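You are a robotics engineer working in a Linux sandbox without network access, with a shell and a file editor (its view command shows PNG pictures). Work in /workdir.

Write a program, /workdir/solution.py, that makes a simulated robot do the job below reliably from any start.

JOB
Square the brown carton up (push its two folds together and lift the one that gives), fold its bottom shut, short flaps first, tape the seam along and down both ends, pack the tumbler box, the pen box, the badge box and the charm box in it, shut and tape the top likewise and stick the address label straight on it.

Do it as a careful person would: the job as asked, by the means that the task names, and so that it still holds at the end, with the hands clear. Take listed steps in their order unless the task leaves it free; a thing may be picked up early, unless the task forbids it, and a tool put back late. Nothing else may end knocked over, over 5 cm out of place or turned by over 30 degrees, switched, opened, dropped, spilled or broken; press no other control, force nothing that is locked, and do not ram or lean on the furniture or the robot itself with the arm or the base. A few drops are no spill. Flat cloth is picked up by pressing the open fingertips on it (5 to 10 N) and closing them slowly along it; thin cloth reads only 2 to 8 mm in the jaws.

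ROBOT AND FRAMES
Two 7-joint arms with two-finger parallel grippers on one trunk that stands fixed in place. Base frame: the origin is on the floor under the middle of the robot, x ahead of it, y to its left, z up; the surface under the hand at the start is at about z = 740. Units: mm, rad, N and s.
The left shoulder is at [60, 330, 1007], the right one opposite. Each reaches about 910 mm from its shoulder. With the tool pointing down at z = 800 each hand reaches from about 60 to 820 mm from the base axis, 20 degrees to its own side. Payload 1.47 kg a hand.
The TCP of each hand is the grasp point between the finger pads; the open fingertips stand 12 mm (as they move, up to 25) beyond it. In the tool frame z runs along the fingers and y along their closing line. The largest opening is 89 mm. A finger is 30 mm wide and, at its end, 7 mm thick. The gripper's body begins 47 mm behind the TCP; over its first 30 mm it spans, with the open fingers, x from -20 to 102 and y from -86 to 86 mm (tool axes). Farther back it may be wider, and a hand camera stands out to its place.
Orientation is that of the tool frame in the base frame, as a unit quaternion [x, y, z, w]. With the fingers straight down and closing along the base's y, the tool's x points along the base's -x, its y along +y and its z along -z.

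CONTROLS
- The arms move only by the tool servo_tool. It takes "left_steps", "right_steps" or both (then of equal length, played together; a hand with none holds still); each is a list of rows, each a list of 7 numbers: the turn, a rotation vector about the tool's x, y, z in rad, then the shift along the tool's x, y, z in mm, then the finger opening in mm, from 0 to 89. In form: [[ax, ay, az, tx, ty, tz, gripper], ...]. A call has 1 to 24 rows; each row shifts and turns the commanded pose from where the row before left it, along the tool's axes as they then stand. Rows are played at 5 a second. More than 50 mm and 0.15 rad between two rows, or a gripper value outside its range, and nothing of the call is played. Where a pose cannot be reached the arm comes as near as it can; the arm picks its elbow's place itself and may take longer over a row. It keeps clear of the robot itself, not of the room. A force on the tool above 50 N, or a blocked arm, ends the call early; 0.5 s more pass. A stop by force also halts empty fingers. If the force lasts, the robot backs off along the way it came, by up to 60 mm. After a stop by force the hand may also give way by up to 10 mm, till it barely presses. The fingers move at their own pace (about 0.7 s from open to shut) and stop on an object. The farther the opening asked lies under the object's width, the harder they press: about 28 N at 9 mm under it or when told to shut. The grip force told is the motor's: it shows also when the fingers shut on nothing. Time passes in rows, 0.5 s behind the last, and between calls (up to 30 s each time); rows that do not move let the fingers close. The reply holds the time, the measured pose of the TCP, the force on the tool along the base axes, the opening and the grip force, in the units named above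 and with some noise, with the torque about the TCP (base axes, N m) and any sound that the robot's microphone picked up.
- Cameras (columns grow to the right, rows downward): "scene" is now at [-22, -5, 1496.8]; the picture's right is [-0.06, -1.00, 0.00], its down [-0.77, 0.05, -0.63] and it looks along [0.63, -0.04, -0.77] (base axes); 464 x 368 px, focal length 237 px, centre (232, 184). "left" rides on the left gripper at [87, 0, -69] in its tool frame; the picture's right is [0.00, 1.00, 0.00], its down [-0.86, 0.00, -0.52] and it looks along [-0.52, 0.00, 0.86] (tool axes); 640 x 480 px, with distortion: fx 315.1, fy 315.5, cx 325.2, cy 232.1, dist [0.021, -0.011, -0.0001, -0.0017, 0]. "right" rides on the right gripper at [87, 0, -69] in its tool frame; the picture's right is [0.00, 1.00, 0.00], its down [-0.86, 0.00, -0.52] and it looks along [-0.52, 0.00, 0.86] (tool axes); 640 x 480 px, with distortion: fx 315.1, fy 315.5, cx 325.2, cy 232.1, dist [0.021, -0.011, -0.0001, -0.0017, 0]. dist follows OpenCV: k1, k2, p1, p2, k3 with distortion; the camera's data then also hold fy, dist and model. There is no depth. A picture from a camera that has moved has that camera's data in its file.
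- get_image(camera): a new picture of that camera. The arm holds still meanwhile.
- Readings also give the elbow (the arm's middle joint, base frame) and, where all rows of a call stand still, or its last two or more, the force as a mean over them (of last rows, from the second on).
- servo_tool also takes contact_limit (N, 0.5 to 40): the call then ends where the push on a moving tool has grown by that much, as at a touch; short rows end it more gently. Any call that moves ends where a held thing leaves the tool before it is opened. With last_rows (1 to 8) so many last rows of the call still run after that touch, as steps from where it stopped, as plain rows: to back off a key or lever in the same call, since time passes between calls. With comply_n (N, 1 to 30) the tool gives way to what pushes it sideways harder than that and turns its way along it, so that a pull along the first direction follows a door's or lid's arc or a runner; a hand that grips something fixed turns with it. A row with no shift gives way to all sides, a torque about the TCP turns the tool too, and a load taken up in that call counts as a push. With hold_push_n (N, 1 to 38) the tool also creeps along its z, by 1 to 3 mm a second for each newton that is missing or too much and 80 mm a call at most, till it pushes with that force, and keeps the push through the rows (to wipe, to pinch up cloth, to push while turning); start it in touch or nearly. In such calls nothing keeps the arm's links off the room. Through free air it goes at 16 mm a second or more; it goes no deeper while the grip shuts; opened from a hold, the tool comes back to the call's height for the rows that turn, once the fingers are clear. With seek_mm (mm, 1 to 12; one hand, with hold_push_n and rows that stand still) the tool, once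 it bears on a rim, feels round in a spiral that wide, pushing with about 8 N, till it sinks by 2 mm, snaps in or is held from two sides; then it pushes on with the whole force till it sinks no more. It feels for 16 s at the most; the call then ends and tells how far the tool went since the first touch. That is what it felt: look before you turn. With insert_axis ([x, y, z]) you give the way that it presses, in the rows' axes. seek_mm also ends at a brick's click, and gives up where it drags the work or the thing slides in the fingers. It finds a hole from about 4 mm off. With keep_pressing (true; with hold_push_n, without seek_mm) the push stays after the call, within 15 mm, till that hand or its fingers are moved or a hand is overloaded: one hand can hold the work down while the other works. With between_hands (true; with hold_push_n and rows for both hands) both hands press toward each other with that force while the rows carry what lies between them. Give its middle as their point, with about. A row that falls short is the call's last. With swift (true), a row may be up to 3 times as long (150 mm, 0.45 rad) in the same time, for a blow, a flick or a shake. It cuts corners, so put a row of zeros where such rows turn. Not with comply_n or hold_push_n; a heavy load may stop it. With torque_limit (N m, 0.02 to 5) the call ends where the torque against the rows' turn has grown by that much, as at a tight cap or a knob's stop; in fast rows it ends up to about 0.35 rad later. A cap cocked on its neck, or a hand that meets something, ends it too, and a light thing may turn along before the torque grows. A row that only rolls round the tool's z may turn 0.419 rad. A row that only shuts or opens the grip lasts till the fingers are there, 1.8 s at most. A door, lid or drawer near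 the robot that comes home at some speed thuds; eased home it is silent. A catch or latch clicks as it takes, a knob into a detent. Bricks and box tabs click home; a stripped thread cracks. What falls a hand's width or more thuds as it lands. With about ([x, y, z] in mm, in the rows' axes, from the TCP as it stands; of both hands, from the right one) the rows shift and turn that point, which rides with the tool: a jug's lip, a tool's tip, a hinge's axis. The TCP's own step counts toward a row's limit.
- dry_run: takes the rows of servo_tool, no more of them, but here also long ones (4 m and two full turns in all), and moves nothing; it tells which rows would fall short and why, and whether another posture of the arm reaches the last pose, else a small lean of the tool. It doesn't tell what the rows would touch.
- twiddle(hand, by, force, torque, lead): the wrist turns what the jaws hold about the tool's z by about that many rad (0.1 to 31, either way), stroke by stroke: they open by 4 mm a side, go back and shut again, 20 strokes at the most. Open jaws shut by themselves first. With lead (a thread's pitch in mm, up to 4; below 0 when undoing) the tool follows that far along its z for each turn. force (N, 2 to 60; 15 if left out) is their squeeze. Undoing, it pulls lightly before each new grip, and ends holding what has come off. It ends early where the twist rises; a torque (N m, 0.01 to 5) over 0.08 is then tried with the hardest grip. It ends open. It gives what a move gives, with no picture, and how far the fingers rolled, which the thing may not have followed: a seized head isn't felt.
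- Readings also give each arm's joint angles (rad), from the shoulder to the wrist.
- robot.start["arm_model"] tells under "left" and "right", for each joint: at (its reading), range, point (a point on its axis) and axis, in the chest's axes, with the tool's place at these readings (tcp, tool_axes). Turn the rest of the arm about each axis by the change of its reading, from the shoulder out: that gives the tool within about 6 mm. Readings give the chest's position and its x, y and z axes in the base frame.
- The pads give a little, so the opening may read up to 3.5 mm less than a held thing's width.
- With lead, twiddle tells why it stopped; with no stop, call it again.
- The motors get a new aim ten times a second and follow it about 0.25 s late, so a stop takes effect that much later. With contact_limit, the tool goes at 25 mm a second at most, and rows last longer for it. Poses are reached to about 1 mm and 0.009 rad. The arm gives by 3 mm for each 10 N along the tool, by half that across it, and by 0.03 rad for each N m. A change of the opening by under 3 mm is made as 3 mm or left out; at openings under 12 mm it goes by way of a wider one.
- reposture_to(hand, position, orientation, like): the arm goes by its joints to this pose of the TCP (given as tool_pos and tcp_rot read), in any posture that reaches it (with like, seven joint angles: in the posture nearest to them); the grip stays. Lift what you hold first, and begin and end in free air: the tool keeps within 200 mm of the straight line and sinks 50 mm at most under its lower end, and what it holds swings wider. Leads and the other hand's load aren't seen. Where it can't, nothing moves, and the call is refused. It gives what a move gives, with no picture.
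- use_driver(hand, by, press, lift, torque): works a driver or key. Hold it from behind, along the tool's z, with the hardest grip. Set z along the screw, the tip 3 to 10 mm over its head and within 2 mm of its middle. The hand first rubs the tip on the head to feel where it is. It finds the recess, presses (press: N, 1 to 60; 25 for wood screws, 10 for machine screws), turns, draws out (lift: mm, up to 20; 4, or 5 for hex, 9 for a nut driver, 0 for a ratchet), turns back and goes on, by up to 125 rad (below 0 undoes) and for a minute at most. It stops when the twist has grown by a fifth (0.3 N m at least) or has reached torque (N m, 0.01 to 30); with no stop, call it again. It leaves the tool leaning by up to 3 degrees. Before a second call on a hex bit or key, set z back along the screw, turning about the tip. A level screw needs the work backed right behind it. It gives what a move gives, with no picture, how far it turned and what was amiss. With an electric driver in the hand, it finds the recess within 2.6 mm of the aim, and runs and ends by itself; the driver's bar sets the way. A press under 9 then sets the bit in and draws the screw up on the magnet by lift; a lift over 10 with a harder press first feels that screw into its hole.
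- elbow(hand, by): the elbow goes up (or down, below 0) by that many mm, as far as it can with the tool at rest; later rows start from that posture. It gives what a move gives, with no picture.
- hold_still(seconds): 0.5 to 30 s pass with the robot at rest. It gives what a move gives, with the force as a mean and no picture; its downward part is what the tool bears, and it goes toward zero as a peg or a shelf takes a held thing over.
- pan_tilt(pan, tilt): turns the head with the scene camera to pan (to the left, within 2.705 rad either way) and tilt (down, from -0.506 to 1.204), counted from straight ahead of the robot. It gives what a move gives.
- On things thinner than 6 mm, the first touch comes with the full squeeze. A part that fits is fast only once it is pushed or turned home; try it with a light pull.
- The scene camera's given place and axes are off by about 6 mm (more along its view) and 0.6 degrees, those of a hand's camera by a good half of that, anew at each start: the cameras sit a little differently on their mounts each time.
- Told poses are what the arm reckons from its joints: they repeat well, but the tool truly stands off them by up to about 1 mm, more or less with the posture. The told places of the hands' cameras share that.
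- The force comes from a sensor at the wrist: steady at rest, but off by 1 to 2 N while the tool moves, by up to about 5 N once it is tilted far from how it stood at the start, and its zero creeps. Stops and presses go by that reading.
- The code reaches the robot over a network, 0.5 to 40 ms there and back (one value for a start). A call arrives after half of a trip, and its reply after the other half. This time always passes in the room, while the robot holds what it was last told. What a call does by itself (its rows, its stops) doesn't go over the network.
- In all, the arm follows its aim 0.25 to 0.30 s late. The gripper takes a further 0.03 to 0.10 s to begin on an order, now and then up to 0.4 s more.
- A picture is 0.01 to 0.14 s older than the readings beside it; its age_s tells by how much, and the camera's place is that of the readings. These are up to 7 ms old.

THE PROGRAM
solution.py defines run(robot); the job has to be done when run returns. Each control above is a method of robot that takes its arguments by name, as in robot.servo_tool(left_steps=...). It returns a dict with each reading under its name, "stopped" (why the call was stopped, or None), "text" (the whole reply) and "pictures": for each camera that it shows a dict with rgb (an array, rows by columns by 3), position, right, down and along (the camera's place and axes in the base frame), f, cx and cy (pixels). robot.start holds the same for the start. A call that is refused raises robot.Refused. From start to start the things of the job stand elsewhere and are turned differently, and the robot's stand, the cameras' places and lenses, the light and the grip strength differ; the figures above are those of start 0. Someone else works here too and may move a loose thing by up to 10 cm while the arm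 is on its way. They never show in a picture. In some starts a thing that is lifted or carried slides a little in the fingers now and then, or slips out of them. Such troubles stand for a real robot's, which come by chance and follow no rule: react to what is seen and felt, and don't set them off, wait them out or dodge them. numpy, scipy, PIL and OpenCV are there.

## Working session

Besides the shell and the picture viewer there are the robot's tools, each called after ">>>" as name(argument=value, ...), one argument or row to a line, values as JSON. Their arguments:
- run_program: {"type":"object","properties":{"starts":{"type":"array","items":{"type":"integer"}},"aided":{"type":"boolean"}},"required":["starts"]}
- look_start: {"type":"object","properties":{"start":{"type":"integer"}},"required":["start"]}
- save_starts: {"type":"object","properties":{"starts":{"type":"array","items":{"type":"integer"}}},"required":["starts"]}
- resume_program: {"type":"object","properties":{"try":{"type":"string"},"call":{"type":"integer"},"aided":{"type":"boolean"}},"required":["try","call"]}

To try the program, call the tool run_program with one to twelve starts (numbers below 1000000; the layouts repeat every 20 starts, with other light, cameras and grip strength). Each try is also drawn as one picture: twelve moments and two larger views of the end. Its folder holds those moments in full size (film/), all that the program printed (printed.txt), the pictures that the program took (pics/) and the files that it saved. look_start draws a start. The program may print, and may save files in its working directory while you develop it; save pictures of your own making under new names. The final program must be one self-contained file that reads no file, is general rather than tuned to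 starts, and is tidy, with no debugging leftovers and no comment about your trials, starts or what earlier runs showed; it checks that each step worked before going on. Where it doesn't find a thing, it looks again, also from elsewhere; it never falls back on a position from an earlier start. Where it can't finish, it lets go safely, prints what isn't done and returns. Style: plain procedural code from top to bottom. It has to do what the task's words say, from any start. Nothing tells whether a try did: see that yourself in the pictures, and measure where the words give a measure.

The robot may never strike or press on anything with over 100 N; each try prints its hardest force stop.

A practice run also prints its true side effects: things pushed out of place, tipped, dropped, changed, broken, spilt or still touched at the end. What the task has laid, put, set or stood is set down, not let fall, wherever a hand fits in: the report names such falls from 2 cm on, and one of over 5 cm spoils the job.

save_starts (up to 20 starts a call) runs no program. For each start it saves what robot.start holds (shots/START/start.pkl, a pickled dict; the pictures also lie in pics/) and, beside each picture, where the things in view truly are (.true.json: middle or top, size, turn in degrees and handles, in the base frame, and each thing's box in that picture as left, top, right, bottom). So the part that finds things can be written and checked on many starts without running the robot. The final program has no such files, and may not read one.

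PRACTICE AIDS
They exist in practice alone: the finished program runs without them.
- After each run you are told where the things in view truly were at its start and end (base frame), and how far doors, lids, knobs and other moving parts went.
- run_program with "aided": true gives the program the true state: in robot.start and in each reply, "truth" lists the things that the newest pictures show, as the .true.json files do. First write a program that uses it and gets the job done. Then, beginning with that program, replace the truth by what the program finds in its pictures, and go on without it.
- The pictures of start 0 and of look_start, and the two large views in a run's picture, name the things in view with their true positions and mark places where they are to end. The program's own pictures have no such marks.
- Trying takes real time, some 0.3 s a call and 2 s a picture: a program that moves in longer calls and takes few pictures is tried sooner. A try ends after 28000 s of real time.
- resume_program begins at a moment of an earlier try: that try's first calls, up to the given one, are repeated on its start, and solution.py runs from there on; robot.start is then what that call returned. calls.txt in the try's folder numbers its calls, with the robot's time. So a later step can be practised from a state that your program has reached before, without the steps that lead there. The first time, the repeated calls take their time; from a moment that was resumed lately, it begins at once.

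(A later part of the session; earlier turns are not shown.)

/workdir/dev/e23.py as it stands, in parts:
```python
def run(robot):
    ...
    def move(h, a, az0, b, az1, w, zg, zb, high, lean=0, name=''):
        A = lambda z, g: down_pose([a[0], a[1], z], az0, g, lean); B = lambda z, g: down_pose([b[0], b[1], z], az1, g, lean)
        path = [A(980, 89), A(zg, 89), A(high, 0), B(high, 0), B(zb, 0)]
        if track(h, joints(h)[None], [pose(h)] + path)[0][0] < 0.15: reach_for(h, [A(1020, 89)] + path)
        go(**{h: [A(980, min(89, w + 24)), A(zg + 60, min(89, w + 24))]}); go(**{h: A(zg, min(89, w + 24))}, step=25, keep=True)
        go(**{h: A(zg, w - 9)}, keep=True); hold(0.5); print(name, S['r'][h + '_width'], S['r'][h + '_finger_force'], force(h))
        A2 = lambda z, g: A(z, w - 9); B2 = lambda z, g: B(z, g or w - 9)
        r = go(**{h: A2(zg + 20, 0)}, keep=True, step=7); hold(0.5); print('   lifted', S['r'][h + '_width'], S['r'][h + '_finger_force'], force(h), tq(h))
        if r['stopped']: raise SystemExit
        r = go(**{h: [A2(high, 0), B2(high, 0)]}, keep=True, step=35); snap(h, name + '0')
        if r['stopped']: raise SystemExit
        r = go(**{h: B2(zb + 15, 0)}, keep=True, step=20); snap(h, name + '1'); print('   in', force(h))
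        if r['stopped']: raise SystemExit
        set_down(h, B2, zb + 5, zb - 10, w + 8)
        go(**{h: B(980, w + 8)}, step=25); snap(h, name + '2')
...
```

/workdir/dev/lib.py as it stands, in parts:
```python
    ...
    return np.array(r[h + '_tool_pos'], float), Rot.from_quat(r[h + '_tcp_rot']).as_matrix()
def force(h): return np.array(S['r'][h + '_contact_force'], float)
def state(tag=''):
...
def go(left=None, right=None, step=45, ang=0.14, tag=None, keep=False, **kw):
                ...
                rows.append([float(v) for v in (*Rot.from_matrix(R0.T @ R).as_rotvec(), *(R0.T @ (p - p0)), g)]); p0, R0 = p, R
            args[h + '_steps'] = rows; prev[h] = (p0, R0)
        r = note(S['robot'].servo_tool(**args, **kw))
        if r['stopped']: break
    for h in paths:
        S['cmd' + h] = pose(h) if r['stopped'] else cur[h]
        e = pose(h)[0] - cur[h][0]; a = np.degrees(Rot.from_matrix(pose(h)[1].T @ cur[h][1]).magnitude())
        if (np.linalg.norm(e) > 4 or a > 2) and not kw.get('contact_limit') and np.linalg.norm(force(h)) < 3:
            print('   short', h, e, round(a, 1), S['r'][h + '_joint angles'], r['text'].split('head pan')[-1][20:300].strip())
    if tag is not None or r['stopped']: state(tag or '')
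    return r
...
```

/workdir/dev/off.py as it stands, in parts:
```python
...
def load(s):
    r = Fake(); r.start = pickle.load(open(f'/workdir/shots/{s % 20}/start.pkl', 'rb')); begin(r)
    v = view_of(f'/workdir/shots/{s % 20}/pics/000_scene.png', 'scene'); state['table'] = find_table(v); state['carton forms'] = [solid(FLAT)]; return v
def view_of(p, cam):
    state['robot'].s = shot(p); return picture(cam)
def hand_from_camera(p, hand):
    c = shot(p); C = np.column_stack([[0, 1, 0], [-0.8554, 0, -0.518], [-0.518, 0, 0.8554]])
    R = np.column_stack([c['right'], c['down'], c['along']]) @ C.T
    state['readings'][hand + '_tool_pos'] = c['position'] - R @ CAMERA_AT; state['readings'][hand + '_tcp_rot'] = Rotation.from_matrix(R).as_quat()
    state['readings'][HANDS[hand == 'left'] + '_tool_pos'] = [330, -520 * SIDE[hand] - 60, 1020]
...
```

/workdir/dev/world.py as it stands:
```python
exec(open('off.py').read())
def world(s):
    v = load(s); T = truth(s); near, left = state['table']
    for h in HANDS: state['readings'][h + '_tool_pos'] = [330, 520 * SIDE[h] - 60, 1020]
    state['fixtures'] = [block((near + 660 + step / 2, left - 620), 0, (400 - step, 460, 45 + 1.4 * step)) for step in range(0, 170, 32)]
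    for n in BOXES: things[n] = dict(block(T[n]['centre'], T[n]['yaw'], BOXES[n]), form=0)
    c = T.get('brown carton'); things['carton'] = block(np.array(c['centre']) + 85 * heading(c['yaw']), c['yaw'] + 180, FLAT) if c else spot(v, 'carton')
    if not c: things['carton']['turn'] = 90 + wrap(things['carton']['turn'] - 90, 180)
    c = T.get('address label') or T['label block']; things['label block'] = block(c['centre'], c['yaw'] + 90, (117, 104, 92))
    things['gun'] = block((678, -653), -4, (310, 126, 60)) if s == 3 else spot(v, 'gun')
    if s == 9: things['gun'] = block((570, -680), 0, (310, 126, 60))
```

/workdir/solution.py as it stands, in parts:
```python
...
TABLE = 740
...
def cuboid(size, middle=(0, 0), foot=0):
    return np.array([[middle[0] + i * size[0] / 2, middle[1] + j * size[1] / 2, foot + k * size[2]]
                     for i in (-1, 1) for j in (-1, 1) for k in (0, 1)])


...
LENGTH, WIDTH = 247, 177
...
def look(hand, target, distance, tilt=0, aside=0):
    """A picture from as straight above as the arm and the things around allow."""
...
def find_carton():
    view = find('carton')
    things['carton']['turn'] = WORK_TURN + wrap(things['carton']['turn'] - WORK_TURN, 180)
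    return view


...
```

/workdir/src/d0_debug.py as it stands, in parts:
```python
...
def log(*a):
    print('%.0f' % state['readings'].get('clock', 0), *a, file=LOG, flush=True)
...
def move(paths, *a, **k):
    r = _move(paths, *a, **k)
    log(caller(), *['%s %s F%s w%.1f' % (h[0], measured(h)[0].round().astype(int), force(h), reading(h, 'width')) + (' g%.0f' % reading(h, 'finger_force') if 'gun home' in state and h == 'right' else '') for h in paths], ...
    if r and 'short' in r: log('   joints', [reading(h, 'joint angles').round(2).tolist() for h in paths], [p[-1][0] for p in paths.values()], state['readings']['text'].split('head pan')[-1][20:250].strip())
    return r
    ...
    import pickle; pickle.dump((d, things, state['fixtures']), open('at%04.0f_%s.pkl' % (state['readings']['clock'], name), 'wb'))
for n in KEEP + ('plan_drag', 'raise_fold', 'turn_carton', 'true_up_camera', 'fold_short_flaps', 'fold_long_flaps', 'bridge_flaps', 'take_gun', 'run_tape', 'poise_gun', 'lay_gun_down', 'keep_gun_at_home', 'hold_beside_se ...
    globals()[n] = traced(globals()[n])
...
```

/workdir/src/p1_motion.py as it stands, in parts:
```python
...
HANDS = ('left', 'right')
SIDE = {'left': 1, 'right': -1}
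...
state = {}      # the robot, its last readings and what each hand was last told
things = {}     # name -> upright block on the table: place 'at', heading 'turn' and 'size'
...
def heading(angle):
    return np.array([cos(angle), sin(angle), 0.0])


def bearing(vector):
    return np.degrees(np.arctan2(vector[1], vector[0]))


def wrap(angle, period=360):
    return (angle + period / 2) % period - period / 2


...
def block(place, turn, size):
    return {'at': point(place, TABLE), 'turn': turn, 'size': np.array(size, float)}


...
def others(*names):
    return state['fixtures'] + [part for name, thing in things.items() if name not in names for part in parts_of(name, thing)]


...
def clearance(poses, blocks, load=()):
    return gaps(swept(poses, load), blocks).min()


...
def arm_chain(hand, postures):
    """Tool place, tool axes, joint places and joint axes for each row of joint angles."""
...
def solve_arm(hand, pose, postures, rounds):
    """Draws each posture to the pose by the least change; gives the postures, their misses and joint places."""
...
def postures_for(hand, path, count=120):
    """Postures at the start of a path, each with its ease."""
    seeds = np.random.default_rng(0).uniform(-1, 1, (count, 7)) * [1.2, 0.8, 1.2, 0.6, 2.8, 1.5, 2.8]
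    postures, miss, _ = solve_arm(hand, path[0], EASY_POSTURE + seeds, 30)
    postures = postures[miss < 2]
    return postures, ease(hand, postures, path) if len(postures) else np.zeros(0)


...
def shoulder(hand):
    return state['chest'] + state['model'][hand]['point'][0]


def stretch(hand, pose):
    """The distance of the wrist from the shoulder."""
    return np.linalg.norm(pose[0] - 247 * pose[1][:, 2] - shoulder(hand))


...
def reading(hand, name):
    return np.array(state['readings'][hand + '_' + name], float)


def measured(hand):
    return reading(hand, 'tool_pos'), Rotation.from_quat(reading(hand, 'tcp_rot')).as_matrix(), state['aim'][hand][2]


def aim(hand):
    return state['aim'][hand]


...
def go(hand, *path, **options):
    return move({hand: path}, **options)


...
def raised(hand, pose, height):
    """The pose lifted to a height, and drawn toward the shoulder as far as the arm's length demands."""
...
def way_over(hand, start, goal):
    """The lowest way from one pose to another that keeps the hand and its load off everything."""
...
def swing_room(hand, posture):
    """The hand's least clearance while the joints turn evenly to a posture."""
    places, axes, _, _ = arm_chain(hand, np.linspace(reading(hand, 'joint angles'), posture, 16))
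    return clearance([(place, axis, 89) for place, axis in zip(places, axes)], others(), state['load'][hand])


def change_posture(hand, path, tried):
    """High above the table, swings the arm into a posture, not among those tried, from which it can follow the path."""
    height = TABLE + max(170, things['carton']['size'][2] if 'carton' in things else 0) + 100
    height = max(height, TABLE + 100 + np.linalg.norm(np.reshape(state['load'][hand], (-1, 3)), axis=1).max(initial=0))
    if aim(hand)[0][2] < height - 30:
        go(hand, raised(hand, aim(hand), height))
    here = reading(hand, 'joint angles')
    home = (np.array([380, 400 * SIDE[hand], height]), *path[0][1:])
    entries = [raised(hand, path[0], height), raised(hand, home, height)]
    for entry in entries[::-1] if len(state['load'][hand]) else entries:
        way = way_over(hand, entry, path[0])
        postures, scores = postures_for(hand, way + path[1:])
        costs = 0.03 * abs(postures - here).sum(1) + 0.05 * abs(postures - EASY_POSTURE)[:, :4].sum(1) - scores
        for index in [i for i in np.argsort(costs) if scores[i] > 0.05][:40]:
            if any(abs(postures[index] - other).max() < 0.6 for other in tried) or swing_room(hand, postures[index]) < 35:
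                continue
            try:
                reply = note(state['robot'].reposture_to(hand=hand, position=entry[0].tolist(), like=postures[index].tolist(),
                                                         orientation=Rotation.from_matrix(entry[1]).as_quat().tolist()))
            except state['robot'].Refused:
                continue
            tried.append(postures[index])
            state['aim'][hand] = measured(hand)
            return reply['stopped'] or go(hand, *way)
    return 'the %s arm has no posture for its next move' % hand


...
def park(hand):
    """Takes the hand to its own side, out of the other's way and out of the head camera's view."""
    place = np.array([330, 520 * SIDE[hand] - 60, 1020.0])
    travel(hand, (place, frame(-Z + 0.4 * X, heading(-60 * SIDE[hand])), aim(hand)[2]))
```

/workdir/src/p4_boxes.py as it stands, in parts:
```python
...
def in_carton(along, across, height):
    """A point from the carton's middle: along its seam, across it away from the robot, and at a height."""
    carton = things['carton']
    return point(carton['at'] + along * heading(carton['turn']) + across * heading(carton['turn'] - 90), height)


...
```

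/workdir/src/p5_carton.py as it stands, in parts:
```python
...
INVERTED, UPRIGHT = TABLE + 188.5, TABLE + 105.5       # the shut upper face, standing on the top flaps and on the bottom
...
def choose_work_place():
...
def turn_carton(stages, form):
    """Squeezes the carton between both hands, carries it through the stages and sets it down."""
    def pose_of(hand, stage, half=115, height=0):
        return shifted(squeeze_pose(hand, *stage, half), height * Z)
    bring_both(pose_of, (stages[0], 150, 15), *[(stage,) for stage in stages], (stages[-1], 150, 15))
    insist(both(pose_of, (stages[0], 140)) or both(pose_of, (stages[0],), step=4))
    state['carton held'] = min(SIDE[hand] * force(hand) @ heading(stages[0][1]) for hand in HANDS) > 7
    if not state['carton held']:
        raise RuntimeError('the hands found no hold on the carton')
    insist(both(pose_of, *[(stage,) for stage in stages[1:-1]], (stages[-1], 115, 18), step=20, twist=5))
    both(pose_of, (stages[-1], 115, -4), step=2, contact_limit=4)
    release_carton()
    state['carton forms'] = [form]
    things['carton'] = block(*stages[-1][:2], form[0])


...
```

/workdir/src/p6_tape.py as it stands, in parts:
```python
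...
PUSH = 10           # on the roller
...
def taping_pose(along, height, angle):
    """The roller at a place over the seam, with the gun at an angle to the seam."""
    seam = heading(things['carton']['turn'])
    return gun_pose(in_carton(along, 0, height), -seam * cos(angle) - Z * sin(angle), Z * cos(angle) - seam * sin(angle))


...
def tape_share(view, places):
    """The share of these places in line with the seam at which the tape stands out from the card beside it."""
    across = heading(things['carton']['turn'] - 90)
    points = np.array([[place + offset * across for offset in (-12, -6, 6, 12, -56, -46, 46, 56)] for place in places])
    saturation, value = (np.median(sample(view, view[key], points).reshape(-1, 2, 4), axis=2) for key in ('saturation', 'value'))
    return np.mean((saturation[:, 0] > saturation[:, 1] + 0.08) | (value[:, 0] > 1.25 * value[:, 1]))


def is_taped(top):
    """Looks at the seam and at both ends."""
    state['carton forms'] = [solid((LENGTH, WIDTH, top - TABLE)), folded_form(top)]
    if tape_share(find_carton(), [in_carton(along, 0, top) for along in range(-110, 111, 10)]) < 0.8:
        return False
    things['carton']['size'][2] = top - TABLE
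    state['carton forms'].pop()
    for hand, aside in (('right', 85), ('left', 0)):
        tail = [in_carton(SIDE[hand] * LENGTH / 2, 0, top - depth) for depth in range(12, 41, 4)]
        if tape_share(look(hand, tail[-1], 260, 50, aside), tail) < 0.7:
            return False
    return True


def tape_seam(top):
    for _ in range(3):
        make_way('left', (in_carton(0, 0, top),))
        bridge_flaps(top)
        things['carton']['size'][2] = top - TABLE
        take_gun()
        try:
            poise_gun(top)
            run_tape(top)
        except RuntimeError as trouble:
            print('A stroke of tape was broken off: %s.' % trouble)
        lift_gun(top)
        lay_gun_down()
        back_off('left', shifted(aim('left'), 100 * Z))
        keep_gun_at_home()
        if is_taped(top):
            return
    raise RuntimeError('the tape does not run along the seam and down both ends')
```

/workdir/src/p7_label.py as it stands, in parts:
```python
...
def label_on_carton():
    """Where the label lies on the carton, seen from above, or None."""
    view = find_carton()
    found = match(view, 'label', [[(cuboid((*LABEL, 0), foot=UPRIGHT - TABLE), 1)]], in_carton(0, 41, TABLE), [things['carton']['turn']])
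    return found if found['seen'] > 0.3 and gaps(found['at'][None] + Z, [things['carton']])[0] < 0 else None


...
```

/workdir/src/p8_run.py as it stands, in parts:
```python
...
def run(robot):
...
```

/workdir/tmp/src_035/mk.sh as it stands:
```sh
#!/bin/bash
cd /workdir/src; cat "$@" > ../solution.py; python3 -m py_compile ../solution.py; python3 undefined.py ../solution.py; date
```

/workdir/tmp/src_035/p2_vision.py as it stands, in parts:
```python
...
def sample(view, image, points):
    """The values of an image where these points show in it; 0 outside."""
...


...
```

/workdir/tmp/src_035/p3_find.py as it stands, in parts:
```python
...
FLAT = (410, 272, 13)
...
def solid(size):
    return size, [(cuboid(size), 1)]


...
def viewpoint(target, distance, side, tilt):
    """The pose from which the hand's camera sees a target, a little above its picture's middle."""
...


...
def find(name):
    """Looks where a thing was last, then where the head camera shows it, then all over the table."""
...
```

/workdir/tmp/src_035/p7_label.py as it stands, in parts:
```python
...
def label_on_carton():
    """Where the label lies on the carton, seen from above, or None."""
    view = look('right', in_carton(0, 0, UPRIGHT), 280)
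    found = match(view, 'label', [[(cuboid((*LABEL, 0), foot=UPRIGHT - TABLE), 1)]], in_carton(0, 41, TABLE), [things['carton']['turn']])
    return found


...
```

```bash
cd /workdir/dev; grep "SPOT.*carton" ../runs/033*/log.txt | cut -c1-120; grep -h "SPOT.*carton" ../runs/032_start0/log.txt ../runs/032_start7/log.txt | cut -c1-100 | awk '$1>380'; cat > v3.py <<'E'
exec(open('world.py').read())
import glob
def V(p, cam):
    c = json.load(open(p[:-4] + '.json'))
    if 'white' in c: state['white'][cam] = np.array(c['white'])
    return view_of(p, cam)
world(3); d = glob.glob('../runs/033*')[0]
import re
m = re.findall(r'SPOT (v\d+) carton \[ *([-\d.]+) +([-\d.]+) *\] ([-\d.]+)', open(d + '/log.txt').read())[-1]
things['carton'] = block((float(m[1]), float(m[2])), 120 + wrap(float(m[3]) - 120, 180), (247, 177, 188)); top = INVERTED
v = V(d + '/' + m[0] + '.png', 'right'); print('top', tape_share(v, [in_carton(a, 0, top) for a in range(-110, 111, 10)]))
for n, h in (('endR', 'right'), ('endL', 'left')):
    v = V(d + '/' + n + '.png', h); print(n, [int(tape_share(v, [in_carton(SIDE[h] * 123.5, 0, top - x)])) for x in range(0, 90, 4)])
    print((100*sample(v, v['saturation'], np.array([[in_carton(SIDE[h] * 123.5, a, top - x) for a in (-50,0,50)] for x in range(0, 90, 8)]))).T.round())
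things['carton'] = block((578.3, -206.4), 169, (247, 177, 188))
for n in (13,14,15):
    v = V('../runs/035_start3/v%d.png' % n, 'right'); print('035', [int(tape_share(v, [in_carton(a, 0, top)])) for a in range(-110, 111, 10)])
for s in range(20):
    world(s); choose_work_place(); out=[]
    for top in (INVERTED, UPRIGHT):
        things['carton'] = block(state['work place'], 120, (247, 177, top - 740))
        for hand, aside in (('right', 85), ('left', 0)):
            t = in_carton(SIDE[hand] * 123.5, 0, top - 40); p = viewpoint(t, 260, bearing(t - shoulder(hand)) + aside, 50)
            out.append('%.0f/%.0f/%.2f' % (stretch(hand, p), clearance([p], others()), max(postures_for(hand, [p], 30)[1], default=0)))
    print(s, state['work place'][:2], *out)
E
python3 v3.py
```

```text
491 SPOT v03 carton [ 487.8 -229.9] 123.9 form 0 clear true [ 490.5 -231.   876. ] 123.0 kbf=90 kw=90 fbf=90 ftf=1 lbf=9
402 SPOT v14 carton [ 508.9 -237. ] 119.0 form 0 UNCLEAR true [ 508.5 -238.5  876. ] 119.0 kbf=90 kw
403 SPOT v15 carton [ 508.9 -237.2] 118.4 form 0 UNCLEAR true [ 508.5 -238.5  876. ] 119.0 kbf=90 kw
406 SPOT v16 carton [ 508.2 -236.8] 119.0 form 0 clear true [ 508.5 -238.5  876. ] 119.0 kbf=90 ktf=
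455 SPOT v17 carton [ 502.3 -228.2] 119.3 form 0 clear true [ 501.5 -231.   792. ] 120.0 kbf=90 ktf=
762 SPOT v30 carton [ 507.1 -225.3] 118.9 form 0 clear true [ 506. -227.  792.] 119.0 kbf=90 ktf=49 
403 SPOT v15 carton [ 510.5 -234.7] 122.0 form 0 clear true [ 511. -236.  876.] 122.0 kbf=90 kw=90 f
451 SPOT v16 carton [ 501.  -231.3] 119.7 form 0 clear true [ 500.5 -232.5  792. ] 119.0 kbf=90 ktf=
736 SPOT v27 carton [ 503.1 -228.2] 119.9 form 0 clear true [ 503. -229.  792.] 119.0 kbf=90 ktf=49 
top 0.9130434782608695
endR [1, 1, 1, 1, 1, 1, 1, 0, 0, 0, 0, 0, 0, 0, 0, 0, 0, 0, 0, 0, 0, 0, 0]
[[37. 39. 42. 44. 44. 42. 47. 46. 46. 46. 48. 45.]
 [67. 65. 66. 60. 44. 44. 45. 45. 47. 46. 43. 45.]
 [37. 40. 43. 45. 43. 45. 45. 44. 46. 43. 46. 46.]]
endL [1, 1, 1, 1, 1, 1, 1, 1, 1, 1, 1, 1, 1, 1, 0, 0, 0, 0, 0, 0, 0, 0, 0]
[[40. 42. 42. 43. 43. 44. 43. 43. 42. 44. 41. 45.]
 [71. 68. 67. 66. 65. 63. 63. 42. 43. 45. 44. 43.]
 [42. 43. 43. 44. 42. 44. 43. 43. 44. 46. 44. 44.]]
035 [0, 0, 0, 1, 1, 1, 1, 1, 1, 1, 1, 1, 1, 1, 1, 1, 1, 1, 1, 1, 1, 1, 0]
035 [1, 1, 1, 1, 1, 1, 1, 1, 1, 1, 1, 1, 1, 1, 1, 1, 1, 1, 1, 1, 1, 1, 1]
035 [1, 1, 1, 1, 1, 1, 1, 1, 1, 1, 1, 1, 1, 1, 1, 1, 1, 1, 1, 1, 0, 0, 1]
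0 [ 500. -230.] 611/98/0.50 196/135/0.25 614/36/0.50 208/88/0.06
1 [ 500. -200.] 611/103/0.50 174/132/0.22 615/48/0.50 186/132/0.01
2 [ 480. -230.] 596/98/0.50 184/137/0.22 599/52/0.50 196/84/0.03
3 [ 500. -230.] 611/98/0.50 196/135/0.25 614/64/0.50 208/117/0.06
4 [ 500. -230.] 611/98/0.50 196/135/0.25 614/36/0.50 208/110/0.06
5 [ 480. -180.] 597/106/0.50 146/133/0.14 601/52/0.50 161/110/0.00
6 [ 520. -230.] 626/98/0.50 210/133/0.26 630/52/0.50 220/133/0.10
7 [ 500. -230.] 611/98/0.50 196/135/0.25 614/38/0.50 208/119/0.06
8 [ 510. -210.] 619/101/0.50 188/132/0.22 622/47/0.50 200/92/0.04
9 [ 500. -240.] 611/96/0.50 204/136/0.26 615/41/0.50 215/79/0.08
10 [ 500. -230.] 611/98/0.50 196/135/0.25 614/52/0.50 208/94/0.06
11 [ 470. -230.] 588/98/0.50 178/138/0.22 592/36/0.50 190/72/0.01
12 [ 500. -230.] 611/98/0.50 196/135/0.25 614/37/0.50 208/94/0.06
13 [ 500. -230.] 611/98/0.50 197/135/0.25 615/37/0.50 208/72/0.06
14 [ 530. -190.] 635/104/0.50 187/128/0.21 638/37/0.50 199/91/0.04
15 [ 500. -230.] 611/98/0.50 196/135/0.25 614/46/0.50 208/87/0.06
16 [ 500. -230.] 611/98/0.50 196/135/0.25 614/37/0.50 208/96/0.06
17 [ 500. -230.] 611/98/0.50 197/135/0.25 614/39/0.50 208/73/0.06
18 [ 520. -230.] 626/98/0.50 209/133/0.26 630/48/0.50 220/104/0.10
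19 [ 520. -220.] 626/99/0.50 202/132/0.26 630/79/0.50 213/118/0.08
```

```bash
cd /workdir/dev; cat > v3.py <<'E'
exec(open('world.py').read())
for s in (0,5,11,14):
    world(s); choose_work_place()
    for hand, aside, tilt in (('left', -45, 45), ('left', -60, 45), ('left', -45, 35), ('left', 0, 25), ('right', -70, 35), ('right', -90, 35), ('right', -70, 45), ('right', -60, 40)):
      out=[]
      for top in (INVERTED, UPRIGHT):
        things['carton'] = block(state['work place'], 120, (247, 177, top - 740))
        t = in_carton(123.5, 0, top - 40); side=bearing(t - shoulder(hand)) + aside; p = viewpoint(t, 260, side, tilt)
        out.append('side %.0f %.0f/%.0f/%.2f wrist %s' % (side, stretch(hand, p), clearance([p], others()), max(postures_for(hand, [p], 30)[1], default=0), (p[0]-247*p[1][:,2]).round()))
      print(s, hand, aside, tilt, *out)
E
python3 v3.py
```

```text
0 left -45 45 side -95 422/97/0.50 wrist [ 472.  257. 1055.] side -95 420/70/0.50 wrist [472. 257. 972.]
0 left -60 45 side -110 521/79/0.50 wrist [ 569.  235. 1055.] side -110 519/51/0.50 wrist [569. 235. 972.]
0 left -45 35 side -95 438/94/0.50 wrist [ 469.  222. 1119.] side -95 424/94/0.50 wrist [ 469.  222. 1036.]
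0 left 0 25 side -50 334/122/0.50 wrist [ 245.  108. 1175.] side -50 301/122/0.50 wrist [ 245.  108. 1092.]
0 right -70 35 side -41 465/116/0.50 wrist [ 178.  106. 1119.] side -41 452/116/0.50 wrist [ 178.  106. 1036.]
0 right -90 35 side -61 564/135/0.50 wrist [ 272.  181. 1119.] side -61 554/125/0.50 wrist [ 272.  181. 1036.]
0 right -70 45 side -41 470/120/0.50 wrist [ 152.  129. 1055.] side -41 469/104/0.50 wrist [152. 129. 972.]
0 right -60 40 side -31 410/104/0.50 wrist [ 126.   67. 1088.] side -31 402/104/0.50 wrist [ 126.   67. 1005.]
5 left -45 45 side -93 384/99/0.50 wrist [ 441.  307. 1055.] side -93 383/57/0.50 wrist [441. 307. 972.]
5 left -60 45 side -108 483/81/0.50 wrist [ 538.  289. 1055.] side -108 482/26/0.50 wrist [538. 289. 972.]
5 left -45 35 side -93 399/97/0.50 wrist [ 439.  273. 1119.] side -93 384/89/0.50 wrist [ 439.  273. 1036.]
5 left 0 25 side -48 291/121/0.50 wrist [ 218.  152. 1175.] side -48 253/121/0.50 wrist [ 218.  152. 1092.]
5 right -70 35 side -34 472/107/0.50 wrist [ 132.  123. 1119.] side -34 459/107/0.50 wrist [ 132.  123. 1036.]
5 right -90 35 side -54 572/131/0.50 wrist [ 216.  209. 1119.] side -54 561/131/0.50 wrist [ 216.  209. 1036.]
5 right -70 45 side -34 476/110/0.50 wrist [ 104.  142. 1055.] side -34 475/110/0.50 wrist [104. 142. 972.]
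5 right -60 40 side -24 416/95/0.50 wrist [  86.   78. 1088.] side -24 408/95/0.50 wrist [  86.   78. 1005.]
11 left -45 45 side -97 408/94/0.50 wrist [ 458.  255. 1055.] side -97 406/54/0.50 wrist [458. 255. 972.]
11 left -60 45 side -112 506/77/0.50 wrist [ 554.  229. 1055.] side -112 505/31/0.50 wrist [554. 229. 972.]
11 left -45 35 side -97 423/92/0.50 wrist [ 453.  221. 1119.] side -97 409/84/0.50 wrist [ 453.  221. 1036.]
11 left 0 25 side -52 318/125/0.50 wrist [ 225.  116. 1175.] side -52 283/125/0.50 wrist [ 225.  116. 1092.]
11 right -70 35 side -39 448/113/0.50 wrist [ 140.   96. 1119.] side -39 435/113/0.50 wrist [ 140.   96. 1036.]
11 right -90 35 side -59 545/135/0.50 wrist [ 231.  175. 1119.] side -59 534/135/0.50 wrist [ 231.  175. 1036.]
11 right -70 45 side -39 454/117/0.50 wrist [ 113.  118. 1055.] side -39 453/100/0.50 wrist [113. 118. 972.]
11 right -60 40 side -29 395/101/0.50 wrist [  90.   56. 1088.] side -29 387/101/0.50 wrist [  90.   56. 1005.]
14 left -45 45 side -90 415/103/0.50 wrist [ 471.  298. 1055.] side -90 413/62/0.50 wrist [471. 298. 972.]
14 left -60 45 side -105 513/84/0.50 wrist [ 569.  285. 1055.] side -105 512/62/0.50 wrist [569. 285. 972.]
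14 left -45 35 side -90 430/101/0.50 wrist [ 470.  263. 1119.] side -90 417/101/0.50 wrist [ 470.  263. 1036.]
14 left 0 25 side -45 326/118/0.50 wrist [ 257.  131. 1175.] side -45 292/118/0.50 wrist [ 257.  131. 1092.]
14 right -70 35 side -39 497/113/0.50 wrist [ 198.  134. 1119.] side -39 485/113/0.50 wrist [ 198.  134. 1036.]
14 right -90 35 side -59 600/135/0.50 wrist [ 289.  213. 1119.] side -59 590/119/0.50 wrist [ 289.  213. 1036.]
14 right -70 45 side -39 501/117/0.50 wrist [ 171.  156. 1055.] side -39 500/109/0.50 wrist [171. 156. 972.]
14 right -60 40 side -29 440/101/0.50 wrist [ 148.   93. 1088.] side -29 432/101/0.50 wrist [ 148.   93. 1005.]
```

```bash
cd /workdir/src; python3 - <<'E'
def sub(f, a, b):
    s = open(f).read(); assert s.count(a) == 1, (f, a, s.count(a)); open(f, 'w').write(s.replace(a, b))
s = open('p6_tape.py').read()
a, b = s.index('def is_taped('), s.index('def tape_seam(')
s = s[:a] + '''def is_taped(top):
    """Looks at the seam and at both ends."""
    size = (LENGTH, WIDTH, top - TABLE)
    state['carton forms'] = [(size, [(cuboid(size), 1), (cuboid((LENGTH - 20, 56, 0), foot=size[2]), 0)])]
    if tape_share(find_carton(), [in_carton(along, 0, top) for along in range(-110, 111, 10)]) < 0.7:
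        things['carton']['size'][2] += 60
        return False
    for hand, aside in (('right', 85), ('left', -40)):
        tail = [in_carton(SIDE[hand] * LENGTH / 2, 0, top - depth) for depth in range(12, 41, 4)]
        if tape_share(look(hand, tail[-1], 260, 45, aside), tail) < 0.7:
            return False
    return True


''' + s[b:]
open('p6_tape.py', 'w').write(s)
sub('p7_label.py', "view = find_carton()", "view = look('right', in_carton(0, 0, UPRIGHT), 280)")
E
./mk.sh p[1-8]_*.py d0_debug.py; nproc; free -g | head -2; grep -n "set_down\|put_gun_back\|taping_path\|gun rest" ../solution.py
```

```text
undefined Spy line 1698
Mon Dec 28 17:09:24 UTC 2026
2
               total        used        free      shared  buff/cache   available
Mem:               3           0           3           0           0           3
```

```bash
cd /workdir/dev; head -c 2500 w3.py; echo; echo ------; head -c 2000 w4.py; echo; echo -----; head -c 1500 w5.py
```

```text
exec(open('world.py').read())
def fmt(b): return '(%.0f,%.0f,%.0f)' % (*b['at'][:2], b['turn'])
def move_aside(name):
    plan = plan_move(name)
    if not plan:
        hand, p = plan_slide(name); things[name]['at'] = things[name]['at'] + p[2][0] - p[1][0]; print('[SLIDE %s %s %s]' % (name[:3], hand[0], fmt(things[name])), end=' '); return
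    hand, grasp, goal = plan; print('[%s %s %s->%s]' % (name[:3], hand[0], grasp, fmt(goal)), end=' '); things[name] = dict(goal, form=0)
for s in map(int, sys.argv[1:]):
    world(s); t0 = time.time(); choose_work_place(); c = things['carton']; wp = state['work place']; print(s, wp[:2], end=' ')
    try:
        if not can_erect(c):
            pts = room_for_erecting(c); g = gaps(pts, fixed_things()); print('min %.0f at' % g.min(), pts[g.argmin()].round(), end=' ')
            way, paths = plan_drag(c); print('DRAG', fmt(c), fmt(way[-1]), [paths[h][0][0][:2].round().tolist() for h in HANDS], end=' ')
            clear_work_room(np.vstack([room_at_work_place(), room_for_erecting(way[-1]), *map(points_of, way)])); c = things['carton'] = way[-1]
        clear_work_room(np.vstack([room_at_work_place(), room_for_erecting(c), points_of(c)]))
        things['carton'] = block(wp, 120, (247, 177, 188)); state['work room'] = points_of(dict(things['carton'], size=things['carton']['size'] + 20)); print('|', end=' ')
        for name in BOXES:
            for _ in range(4):
                box = things[name]
                if next((g for g in packing_grasps(name, box) if reachable('right', grip_path(box, g))), None): things.pop(name); break
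                move_aside(name)
            else: print('FAIL', name)
    except RuntimeError as e: print('ERR', e, end=' ')
    print('%.0fs' % (time.time() - t0), flush=True)

------
exec(open('world.py').read())
for s, name in ((1, 'tumbler box'), (5, 'badge box'), (9, 'charm box'), (17, 'charm box')):
    world(s); box = things[name]
    for n in BOXES:
        if n == name: break
        things.pop(n)
    things['carton'] = block((500, -220), 120, (247, 177, 188))
    o = sorted([(round(grip_room(h, name, box, g)), h, g) for h in HANDS for g in grasps_of(box)], reverse=True)
    print(s, state['table'], things['label block']['at'], [(r, h, g, reachable(h, grip_path(box, g))) for r, h, g in o[:4]])
    o = sorted([(round(clearance([grip_on(box, g, 22)], others(name))), g, round(stretch('left', grip_on(box, g, 22))), round(stretch('right', grip_on(box, g, 22)))) for g in grasps_of(box)], reverse=True); print('   ', o[:9])

-----
exec(open('world.py').read())
world(19); choose_work_place(); things['carton'] = block(state['work place'], 120, (247, 177, 188)); state['gun slack'] = 0; rest = resting_gun_pose(); top = INVERTED
P = [over(rest), rest, raised('right', rest, 1000), taping_pose(-160, top + 45, 84)] + [taping_pose(*x[:3]) for x in taping_stages(top)]
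for a, b in ((0, 3), (2, 4), (3, 99), (0, 4), (2, 99)):
    q, sc = postures_for('right', P[a:b], 200); print(a, b, sc.max(), q[sc.argmax()])
```

```bash
cd /workdir/dev; cat > fake.py <<'E'
exec(open('world.py').read())
import copy, traceback
class Kin:
    class Refused(Exception): pass
    def __init__(s, start):
        s.start = start; s.q = {h: np.array(start[h + '_joint angles'], float)[None] for h in HANDS}; s.w = {h: 89 for h in HANDS}; s.t = 0; s.cmd = {}
    def reply(s):
        r = {'stopped': None, 'text': '', 'clock': s.t}
        for h in HANDS:
            p, a, j, _ = arm_chain(h, s.q[h])
            r.update({h + '_tool_pos': p[0], h + '_tcp_rot': Rotation.from_matrix(a[0]).as_quat(), h + '_joint angles': s.q[h][0], h + '_elbow': j[0, 3],
                      h + '_contact_force': np.zeros(3), h + '_width': s.w[h], h + '_finger_force': 20})
        return r
    def servo_tool(s, left_steps=None, right_steps=None, **k):
        for h, rows in (('left', left_steps), ('right', right_steps)):
            if not rows: continue
            assert len(rows) <= 24
            p, a, _, _ = arm_chain(h, s.q[h]); p, a = p[0], a[0]
            for r in rows:
                assert np.linalg.norm(r[:3]) <= 0.15 and np.linalg.norm(r[3:6]) <= 50 and 0 <= r[6] <= 89, r
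                p = p + a @ r[3:6]; a = a @ Rotation.from_rotvec(r[:3]).as_matrix(); s.w[h] = r[6]
                s.q[h], miss, _ = solve_arm(h, (p, a), s.q[h], 4)
        s.t += 0.2 * len(left_steps or right_steps) + 0.6
        return s.reply()
    def dry_run(s, right_steps): assert len(right_steps) <= 24, len(right_steps); return {'text': 'ok'}
    def hold_still(s, seconds): s.t += seconds; return s.reply()
    def reposture_to(s, hand, position, like, orientation): s.q[hand] = np.array(like)[None]; s.t += 4; print('P' + hand[0], end=' '); return s.reply()
_move = move
def move(paths, *a, **k):
    r = _move(paths, *a, **k)
    if r: print('[%s: %s]' % ('<'.join(f.name for f in traceback.extract_stack()[-2:-6:-1] if f.name != 'go'), r), end=' ')
    return r
_cp = change_posture
def change_posture(*a):
    r = _cp(*a)
    if r and 'no posture' in r: print('[%s: %s]' % ('<'.join(f.name for f in traceback.extract_stack()[-3:-6:-1]), r), end=' ')
    return r
def picture(c): return None
def spot(view, name): return dict(copy.deepcopy(things[name]), clear=True, form=0) if name != 'carton' else dict(things[name], size=np.array(state['carton forms'][0][0], float), clear=True, form=0)
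def find_flat_carton():
    if 'goal' in state: things['carton'] = state.pop('goal')
    state['carton forms'] = [solid(FLAT)]; find('carton')
_pd = plan_drag
def plan_drag(c): w, p = _pd(c); state['goal'] = w[-1]; print('drag', end=' '); return w, p
def holds(h, w): return True
def hub_in_hand(): return np.array([80., 0]) + (np.array([4, DROOP]) if 'gun' not in things else 0)
def push_on(*a): return PUSH if a[1] != 135 else 0
def tape_share(*a): return 1
def sample(*a): return np.array([99])
def coloured(*a): return 0
def match(view, name, shapes, at, turns): return dict(at=at, turn=turns[0], seen=1)
def bear_down(h, pose, n): go(h, pose); return 0
def lower(h, pose): go(h, pose); return 0
def force(h):
    n = sys._getframe(1).f_code.co_name, sys._getframe(2).f_code.co_name
    return -5 * heading(things['carton']['turn']) if 'raise_fold' in n else 10 * SIDE[h] * Y if 'turn_carton' in n else np.zeros(3)
def survey(): [park(h) for h in HANDS]
_carry = carry
def carry(name, hand, *a): print('%s:%s' % (hand[0], name[:3]), end=' '); return _carry(name, hand, *a)
_begin = begin
for s in map(int, sys.argv[1:]):
    DROOP = 12 * (s % 2); begin = _begin
    world(s); t0 = time.time(); k = Kin(state['robot'].start); state['robot'] = k; state['readings'].update(k.reply()); state['aim'] = {h: (*measured(h)[:2], 89) for h in HANDS}
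    for key in ('gun home', 'roller at', 'goal', 'carton held'): state.pop(key, None)
    def begin(r): pass
    print(s, end=': '); run(k); print('   sim %.0f cpu %.0f' % (k.t, time.time() - t0), flush=True)
E
(python3 fake.py 0 1 2 3 4 5 6 7 8 9 > ../tmp/f0.txt 2>&1 &  python3 fake.py 10 11 12 13 14 15 16 17 18 19 > ../tmp/f1.txt 2>&1; wait); cat ../tmp/f0.txt ../tmp/f1.txt | cut -c1-500
```

```text
Traceback (most recent call last):
  File "/workdir/dev/fake.py", line 63, in <module>
    world(s); t0 = time.time(); k = Kin(state['robot'].start); state['robot'] = k; state['readings'].update(k.reply()); state['aim'] = {h: (*measured(h)[:2], 89) for h in HANDS}
    ~~~~~^^^
  File "<string>", line 3, in world
  File "<string>", line 10, in load
  File "<string>", line 138, in find_table
  File "<string>", line 54, in plain
TypeError: 'NoneType' object is not subscriptable
Traceback (most recent call last):
  File "/workdir/dev/fake.py", line 63, in <module>
    world(s); t0 = time.time(); k = Kin(state['robot'].start); state['robot'] = k; state['readings'].update(k.reply()); state['aim'] = {h: (*measured(h)[:2], 89) for h in HANDS}
    ~~~~~^^^
  File "<string>", line 3, in world
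  File "<string>", line 10, in load
  File "<string>", line 138, in find_table
  File "<string>", line 54, in plain
TypeError: 'NoneType' object is not subscriptable
```

```bash
cd /workdir/dev; python3 - <<'E'
s=open('fake.py').read()
s=s.replace("import copy, traceback\n","import copy, traceback\nREAL = dict(globals())\n")
s=s.replace("_begin = begin\n","_begin = begin\nFAKE = dict(globals())\n")
s=s.replace("    world(s); t0","    globals().update({n: REAL[n] for n in ('picture', 'spot', 'sample', 'coloured', 'match')}); world(s); globals().update({n: FAKE[n] for n in ('picture', 'spot', 'sample', 'coloured', 'match')}); t0")
open('fake.py','w').write(s)
E
export OMP_NUM_THREADS=1; (python3 fake.py 0 1 2 3 4 5 6 7 8 9 > ../tmp/f0.txt 2>&1 &  python3 fake.py 10 11 12 13 14 15 16 17 18 19 > ../tmp/f1.txt 2>&1; wait); cat ../tmp/f0.txt ../tmp/f1.txt | cut -c1-500
```

```text
0: r:bad Pr Pl Pr [lay_gun_down<tape_seam<run: the right arm fell short] Pr Pl l:tum r:tum r:pen r:bad r:cha Pr Pr Pr [lay_gun_down<tape_seam<run: the right arm fell short] Pr Pl Pl Pl Pl The carton is packed, taped and labelled.
   sim 868 cpu 15
1: Pl drag l:pen Pl Pl Pr Pl Pr Pr Pl Pr Pl Pl Pl l:tum r:tum Pl r:pen r:bad r:cha Pr Pl Pr Pr Pl Pl Pl Pl The carton is packed, taped and labelled.
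   sim 885 cpu 26
2: Pl Pr Pr Pr Pl Pl Pr [lay_gun_down<tape_seam<run: the right arm fell short] Pr Pl Pl l:tum Pl r:tum Pl l:pen r:pen r:bad r:cha r:cha Pl Pl Pr [lay_gun_down<tape_seam<run: the right arm fell short] Pr Pl Pl Pl Pl The carton is packed, taped and labelled.
   sim 902 cpu 14
3: Pr drag Pl Pr Pr Pl Pr Pr Pl Pr Pl Pr l:tum Pl Pl r:tum l:pen Pl r:pen r:bad r:cha r:cha Pl [poise_gun<tape_seam<run: the right arm has no posture for its next move] A stroke of tape was broken off: a move was stopped: the right arm has no posture for its next move.
Pl Pl The carton is packed, taped and labelled.
   sim 848 cpu 23
4: Pl Pr Pl Pr Pl Pr Pr Pl Pr r:tum l:pen Pl r:pen l:bad Pl Pl r:bad r:cha Pr Pl Pl Pl Pl The carton is packed, taped and labelled.
   sim 872 cpu 14
5: drag Pl drag [line_up_carton<square_up<run: the right arm has no posture for its next move] Stopped: a move was stopped: the right arm has no posture for its next move. Not done: squaring the carton up, standing it on its top flaps, folding the bottom, taping the bottom, turning the carton over, packing the boxes, folding the top, taping the top, sticking the label on.
   sim 48 cpu 7
6: l:pen Pl Pl Pr Pl Pr [change_posture<change_posture<travel: the right arm fell short] [fold_long_flaps<fold_flaps<run: the right arm has no posture for its next move] Stopped: a move was stopped: the right arm has no posture for its next move. Not done: folding the bottom, taping the bottom, turning the carton over, packing the boxes, folding the top, taping the top, sticking the label on.
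[back_off<let_go<run: the right arm fell short] [back_off<let_go<run: the right arm fell short] [back_off<let_go<run: the right arm fell short] [change_posture<change_posture<travel: the right arm fell short] Pr    sim 194 cpu 6
7: Pr Pr [back_off<tape_seam<run: the left arm fell short] [back_off<tape_seam<run: the left arm fell short] [back_off<tape_seam<run: the left arm fell short] Pl Pl Pr Pl l:tum Pl r:tum r:pen r:bad r:cha Pl Pr Pl Pl Pl The carton is packed, taped and labelled.
   sim 833 cpu 14
8: l:pen Pr Pl [park<make_way<look: the left arm has no posture for its next move] Pr Pl l:tum r:tum r:pen r:bad Pr r:cha Pr Pr Pl Pl Pl Pl The carton is packed, taped and labelled.
   sim 851 cpu 15
9: Pr Pl Pr Pr [bring_both<turn_carton<flip_carton: the left arm has no posture for its next move] Stopped: a move was stopped: the left arm has no posture for its next move. Not done: turning the carton over, packing the boxes, folding the top, taping the top, sticking the label on.
   sim 345 cpu 7
10: l:pen Pl Pl Pr Pl Pr [lay_gun_down<tape_seam<run: the right arm fell short] [change_posture<change_posture<travel: the right arm fell short] Pr Pl Pl l:tum Pl r:tum r:pen r:bad r:cha Pr Pl Pl Pl Pl The carton is packed, taped and labelled.
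   sim 867 cpu 14
11: Pl Pr Pl Pl Pl Pr Pl Pl l:tum Pl r:tum r:pen l:bad r:bad Pr Pr r:cha Pl Pr Pl Pr Pl Pl The carton is packed, taped and labelled.
   sim 866 cpu 14
12: Pr Pl Pr [lay_gun_down<tape_seam<run: the right arm fell short] [change_posture<change_posture<travel: the right arm fell short] Pr Pl l:tum Pl Pl r:tum r:pen r:bad Stopped: the charm box cannot be reached or has no free place. Not done: packing the boxes, folding the top, taping the top, sticking the label on.
   sim 512 cpu 10
13: l:tum r:pen Pl Pr Pr Pr Pl Pl Pr r:tum r:pen r:bad r:cha Pr Pl Pl Pl Pl Pl The carton is packed, taped and labelled.
   sim 852 cpu 14
14: Pl drag l:pen Pr Pl Pr Pr Pr [change_posture<change_posture<travel: the right arm fell short] Pr Pr [lay_gun_down<tape_seam<run: the right arm fell short] [change_posture<change_posture<travel: the right arm fell short] Pr Pl l:tum Pl r:tum r:pen r:bad l:cha Pl r:cha Pl Pl Pl Pl Pl The carton is packed, taped and labelled.
   sim 907 cpu 23
15: drag r:pen Pr Pr Pl Pr Pr Pl Pr Pr Pl Pl l:tum Pl r:tum r:pen r:bad r:cha Pr Pr Pl Pr Pl Pl Pl Pl Pl The carton is packed, taped and labelled.
   sim 892 cpu 17
16: l:bad Pl Pr Pl Pr Pl Pr Pr Pl Pr l:tum r:tum r:pen r:bad r:cha Pr r:cha Pl Pl Pl Pl The carton is packed, taped and labelled.
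   sim 883 cpu 15
17: [change_posture<change_posture<travel: the left arm fell short] Pl Pl Pr Pr Pr Pr Pl Pl r:tum r:pen r:bad l:cha r:cha Pl Pr Pl Pl Pl The carton is packed, taped and labelled.
   sim 822 cpu 13
18: drag l:pen Pr Pl Pr Pl Pr Pl Pr [change_posture<change_posture<travel: the right arm fell short] [fold_long_flaps<fold_flaps<run: the right arm has no posture for its next move] Stopped: a move was stopped: the right arm has no posture for its next move. Not done: folding the bottom, taping the bottom, turning the carton over, packing the boxes, folding the top, taping the top, sticking the label on.
[back_off<let_go<run: the right arm fell short] [back_off<let_go<run: the right arm fell short] [back_off<let_go<run: the right arm fell short] [change_posture<change_posture<travel: the right arm fell short] Pr    sim 216 cpu 15
19: Pl Pr Pr [change_posture<change_posture<travel: the right arm fell short] Pr Pl Pr l:tum Pl r:tum l:pen r:pen r:bad l:cha r:cha Pl Pl Pr Pl Pr Pl The carton is packed, taped and labelled.
   sim 895 cpu 15
```

```bash
cd /workdir/dev; python3 - <<'E'
s=open('fake.py').read()
s=s.replace("""end=' ')
    return r
def picture""","""end=' ')
    if r and 'no posture' in r and os.environ.get('V'):
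        hand, path, _ = a; print('\\n  at', aim(hand)[0], reading(hand, 'joint angles'), 'clear now %.0f' % clearance([aim(hand)], others(), state['load'][hand]), 'to', path[0][0], len(path))
        height = max(TABLE + max(170, things['carton']['size'][2]) + 100, TABLE + 100 + np.linalg.norm(np.reshape(state['load'][hand], (-1, 3)), axis=1).max(initial=0))
        print('  path alone %.2f' % max(postures_for(hand, path, 200)[1], default=-9))
        for entry in [raised(hand, path[0], height), raised(hand, (np.array([380, 400 * SIDE[hand], height]), *path[0][1:]), height)]:
            q, sc = postures_for(hand, way_over(hand, entry, path[0]) + path[1:]); print('  entry', entry[0], len(q), (sc > 0.05).sum(), 'best %.2f' % max(sc, default=-9), 'swing', sorted(round(swing_room(hand, x)) for x in q[sc > 0.05])[-4:])
    return r
def picture""")
open('fake.py','w').write(s)
E
export OMP_NUM_THREADS=1 V=1; (python3 fake.py 3 5 6 > ../tmp/f0.txt 2>&1 &  python3 fake.py 8 9 18 > ../tmp/f1.txt 2>&1; wait); cat ../tmp/f0.txt ../tmp/f1.txt | grep -v "Not done\|let_go" | cut -c1-260
```

```text
3: Pr drag Pl Pr Pr Pl Pr Pr Pl Pr Pl Pr l:tum Pl Pl r:tum l:pen Pl r:pen r:bad r:cha r:cha Pl [poise_gun<tape_seam<run: the right arm has no posture for its next move] 
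  at [ 453.  -566.5 1052.5] [-2.1  1.1  2.1  2.1 -0.9  1.4  0.1] clear now 205 to [ 582.3 -374.6 1107. ] 28
  path alone 0.46
  entry [ 582.3 -374.6 1107. ] 99 23 best 0.45 swing [3, 4, 6, 6]
  entry [ 380.  -400.  1052.5] 48 3 best 0.14 swing [-88, -87, -87]
A stroke of tape was broken off: a move was stopped: the right arm has no posture for its next move.
Pl Pl The carton is packed, taped and labelled.
   sim 848 cpu 23
5: drag Pl drag [line_up_carton<square_up<run: the right arm has no posture for its next move] 
  at [ 326.2 -166.9 1054.6] [ 0.1 -1.   0.3  2.6  0.4  1.1 -0.3] clear now 285 to [ 220.3 -300.   807. ] 10
  path alone -0.56
  entry [ 220.3 -300.  1010. ] 103 0 best -0.07 swing []
  entry [ 380. -400. 1010.] 100 0 best -0.53 swing []
   sim 48 cpu 7
6: l:pen Pl Pl Pr Pl Pr [change_posture<change_posture<travel: the right arm fell short] [fold_long_flaps<fold_flaps<run: the right arm has no posture for its next move] 
  at [ 551.4 -376.  1063.1] [-0.4  1.3 -0.1 -0.1  1.1  2.6 -1.7] clear now 24 to [ 550.3 -212.5 1053.5] 15
  path alone 0.50
  entry [ 550.3 -212.5 1111. ] 100 100 best 0.50 swing [31, 31, 31, 31]
  entry [ 380. -400. 1111.] 99 92 best 0.50 swing [31, 31, 31, 31]
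8: l:pen Pr Pl [park<make_way<look: the left arm has no posture for its next move] 
  at [ 468.  -137.2 1028.5] [-1.3 -0.1  2.2  2.1  1.5  0.2 -1.5] clear now 78 to [ 330.  460. 1020.] 1
  path alone 0.50
  entry [ 330.   460.  1028.5] 90 87 best 0.50 swing [81, 81, 81, 81]
  entry [ 380.   400.  1028.5] 99 93 best 0.50 swing [79, 81, 81, 81]
Pr Pl l:tum r:tum r:pen r:bad Pr r:cha Pr Pr Pl Pl Pl Pl The carton is packed, taped and labelled.
   sim 851 cpu 16
9: Pr Pl Pr Pr [bring_both<turn_carton<flip_carton: the left arm has no posture for its next move] 
  at [ 440.2   17.6 1028.5] [-1.1  1.7  1.8  2.4 -1.1  0.7 -0.5] clear now 131 to [412.3 -88.2 886.1] 25
  path alone 0.50
  entry [ 412.3  -88.2 1028.5] 108 32 best 0.48 swing [16, 17, 17, 27]
  entry [ 380.   400.  1028.5] 76 26 best 0.35 swing [-20, -20, -20, -15]
   sim 345 cpu 8
18: drag l:pen Pr Pl Pr Pl Pr Pl Pr [change_posture<change_posture<travel: the right arm fell short] [fold_long_flaps<fold_flaps<run: the right arm has no posture for its next move] 
  at [ 550.7 -375.2 1062.7] [-0.4  1.3 -0.1 -0.1  1.1  2.6 -1.7] clear now 23 to [ 550.3 -212.5 1053.5] 15
  path alone 0.50
  entry [ 550.3 -212.5 1111. ] 100 100 best 0.50 swing [29, 29, 29, 29]
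  entry [ 380. -400. 1111.] 99 91 best 0.50 swing [29, 29, 29, 29]
```

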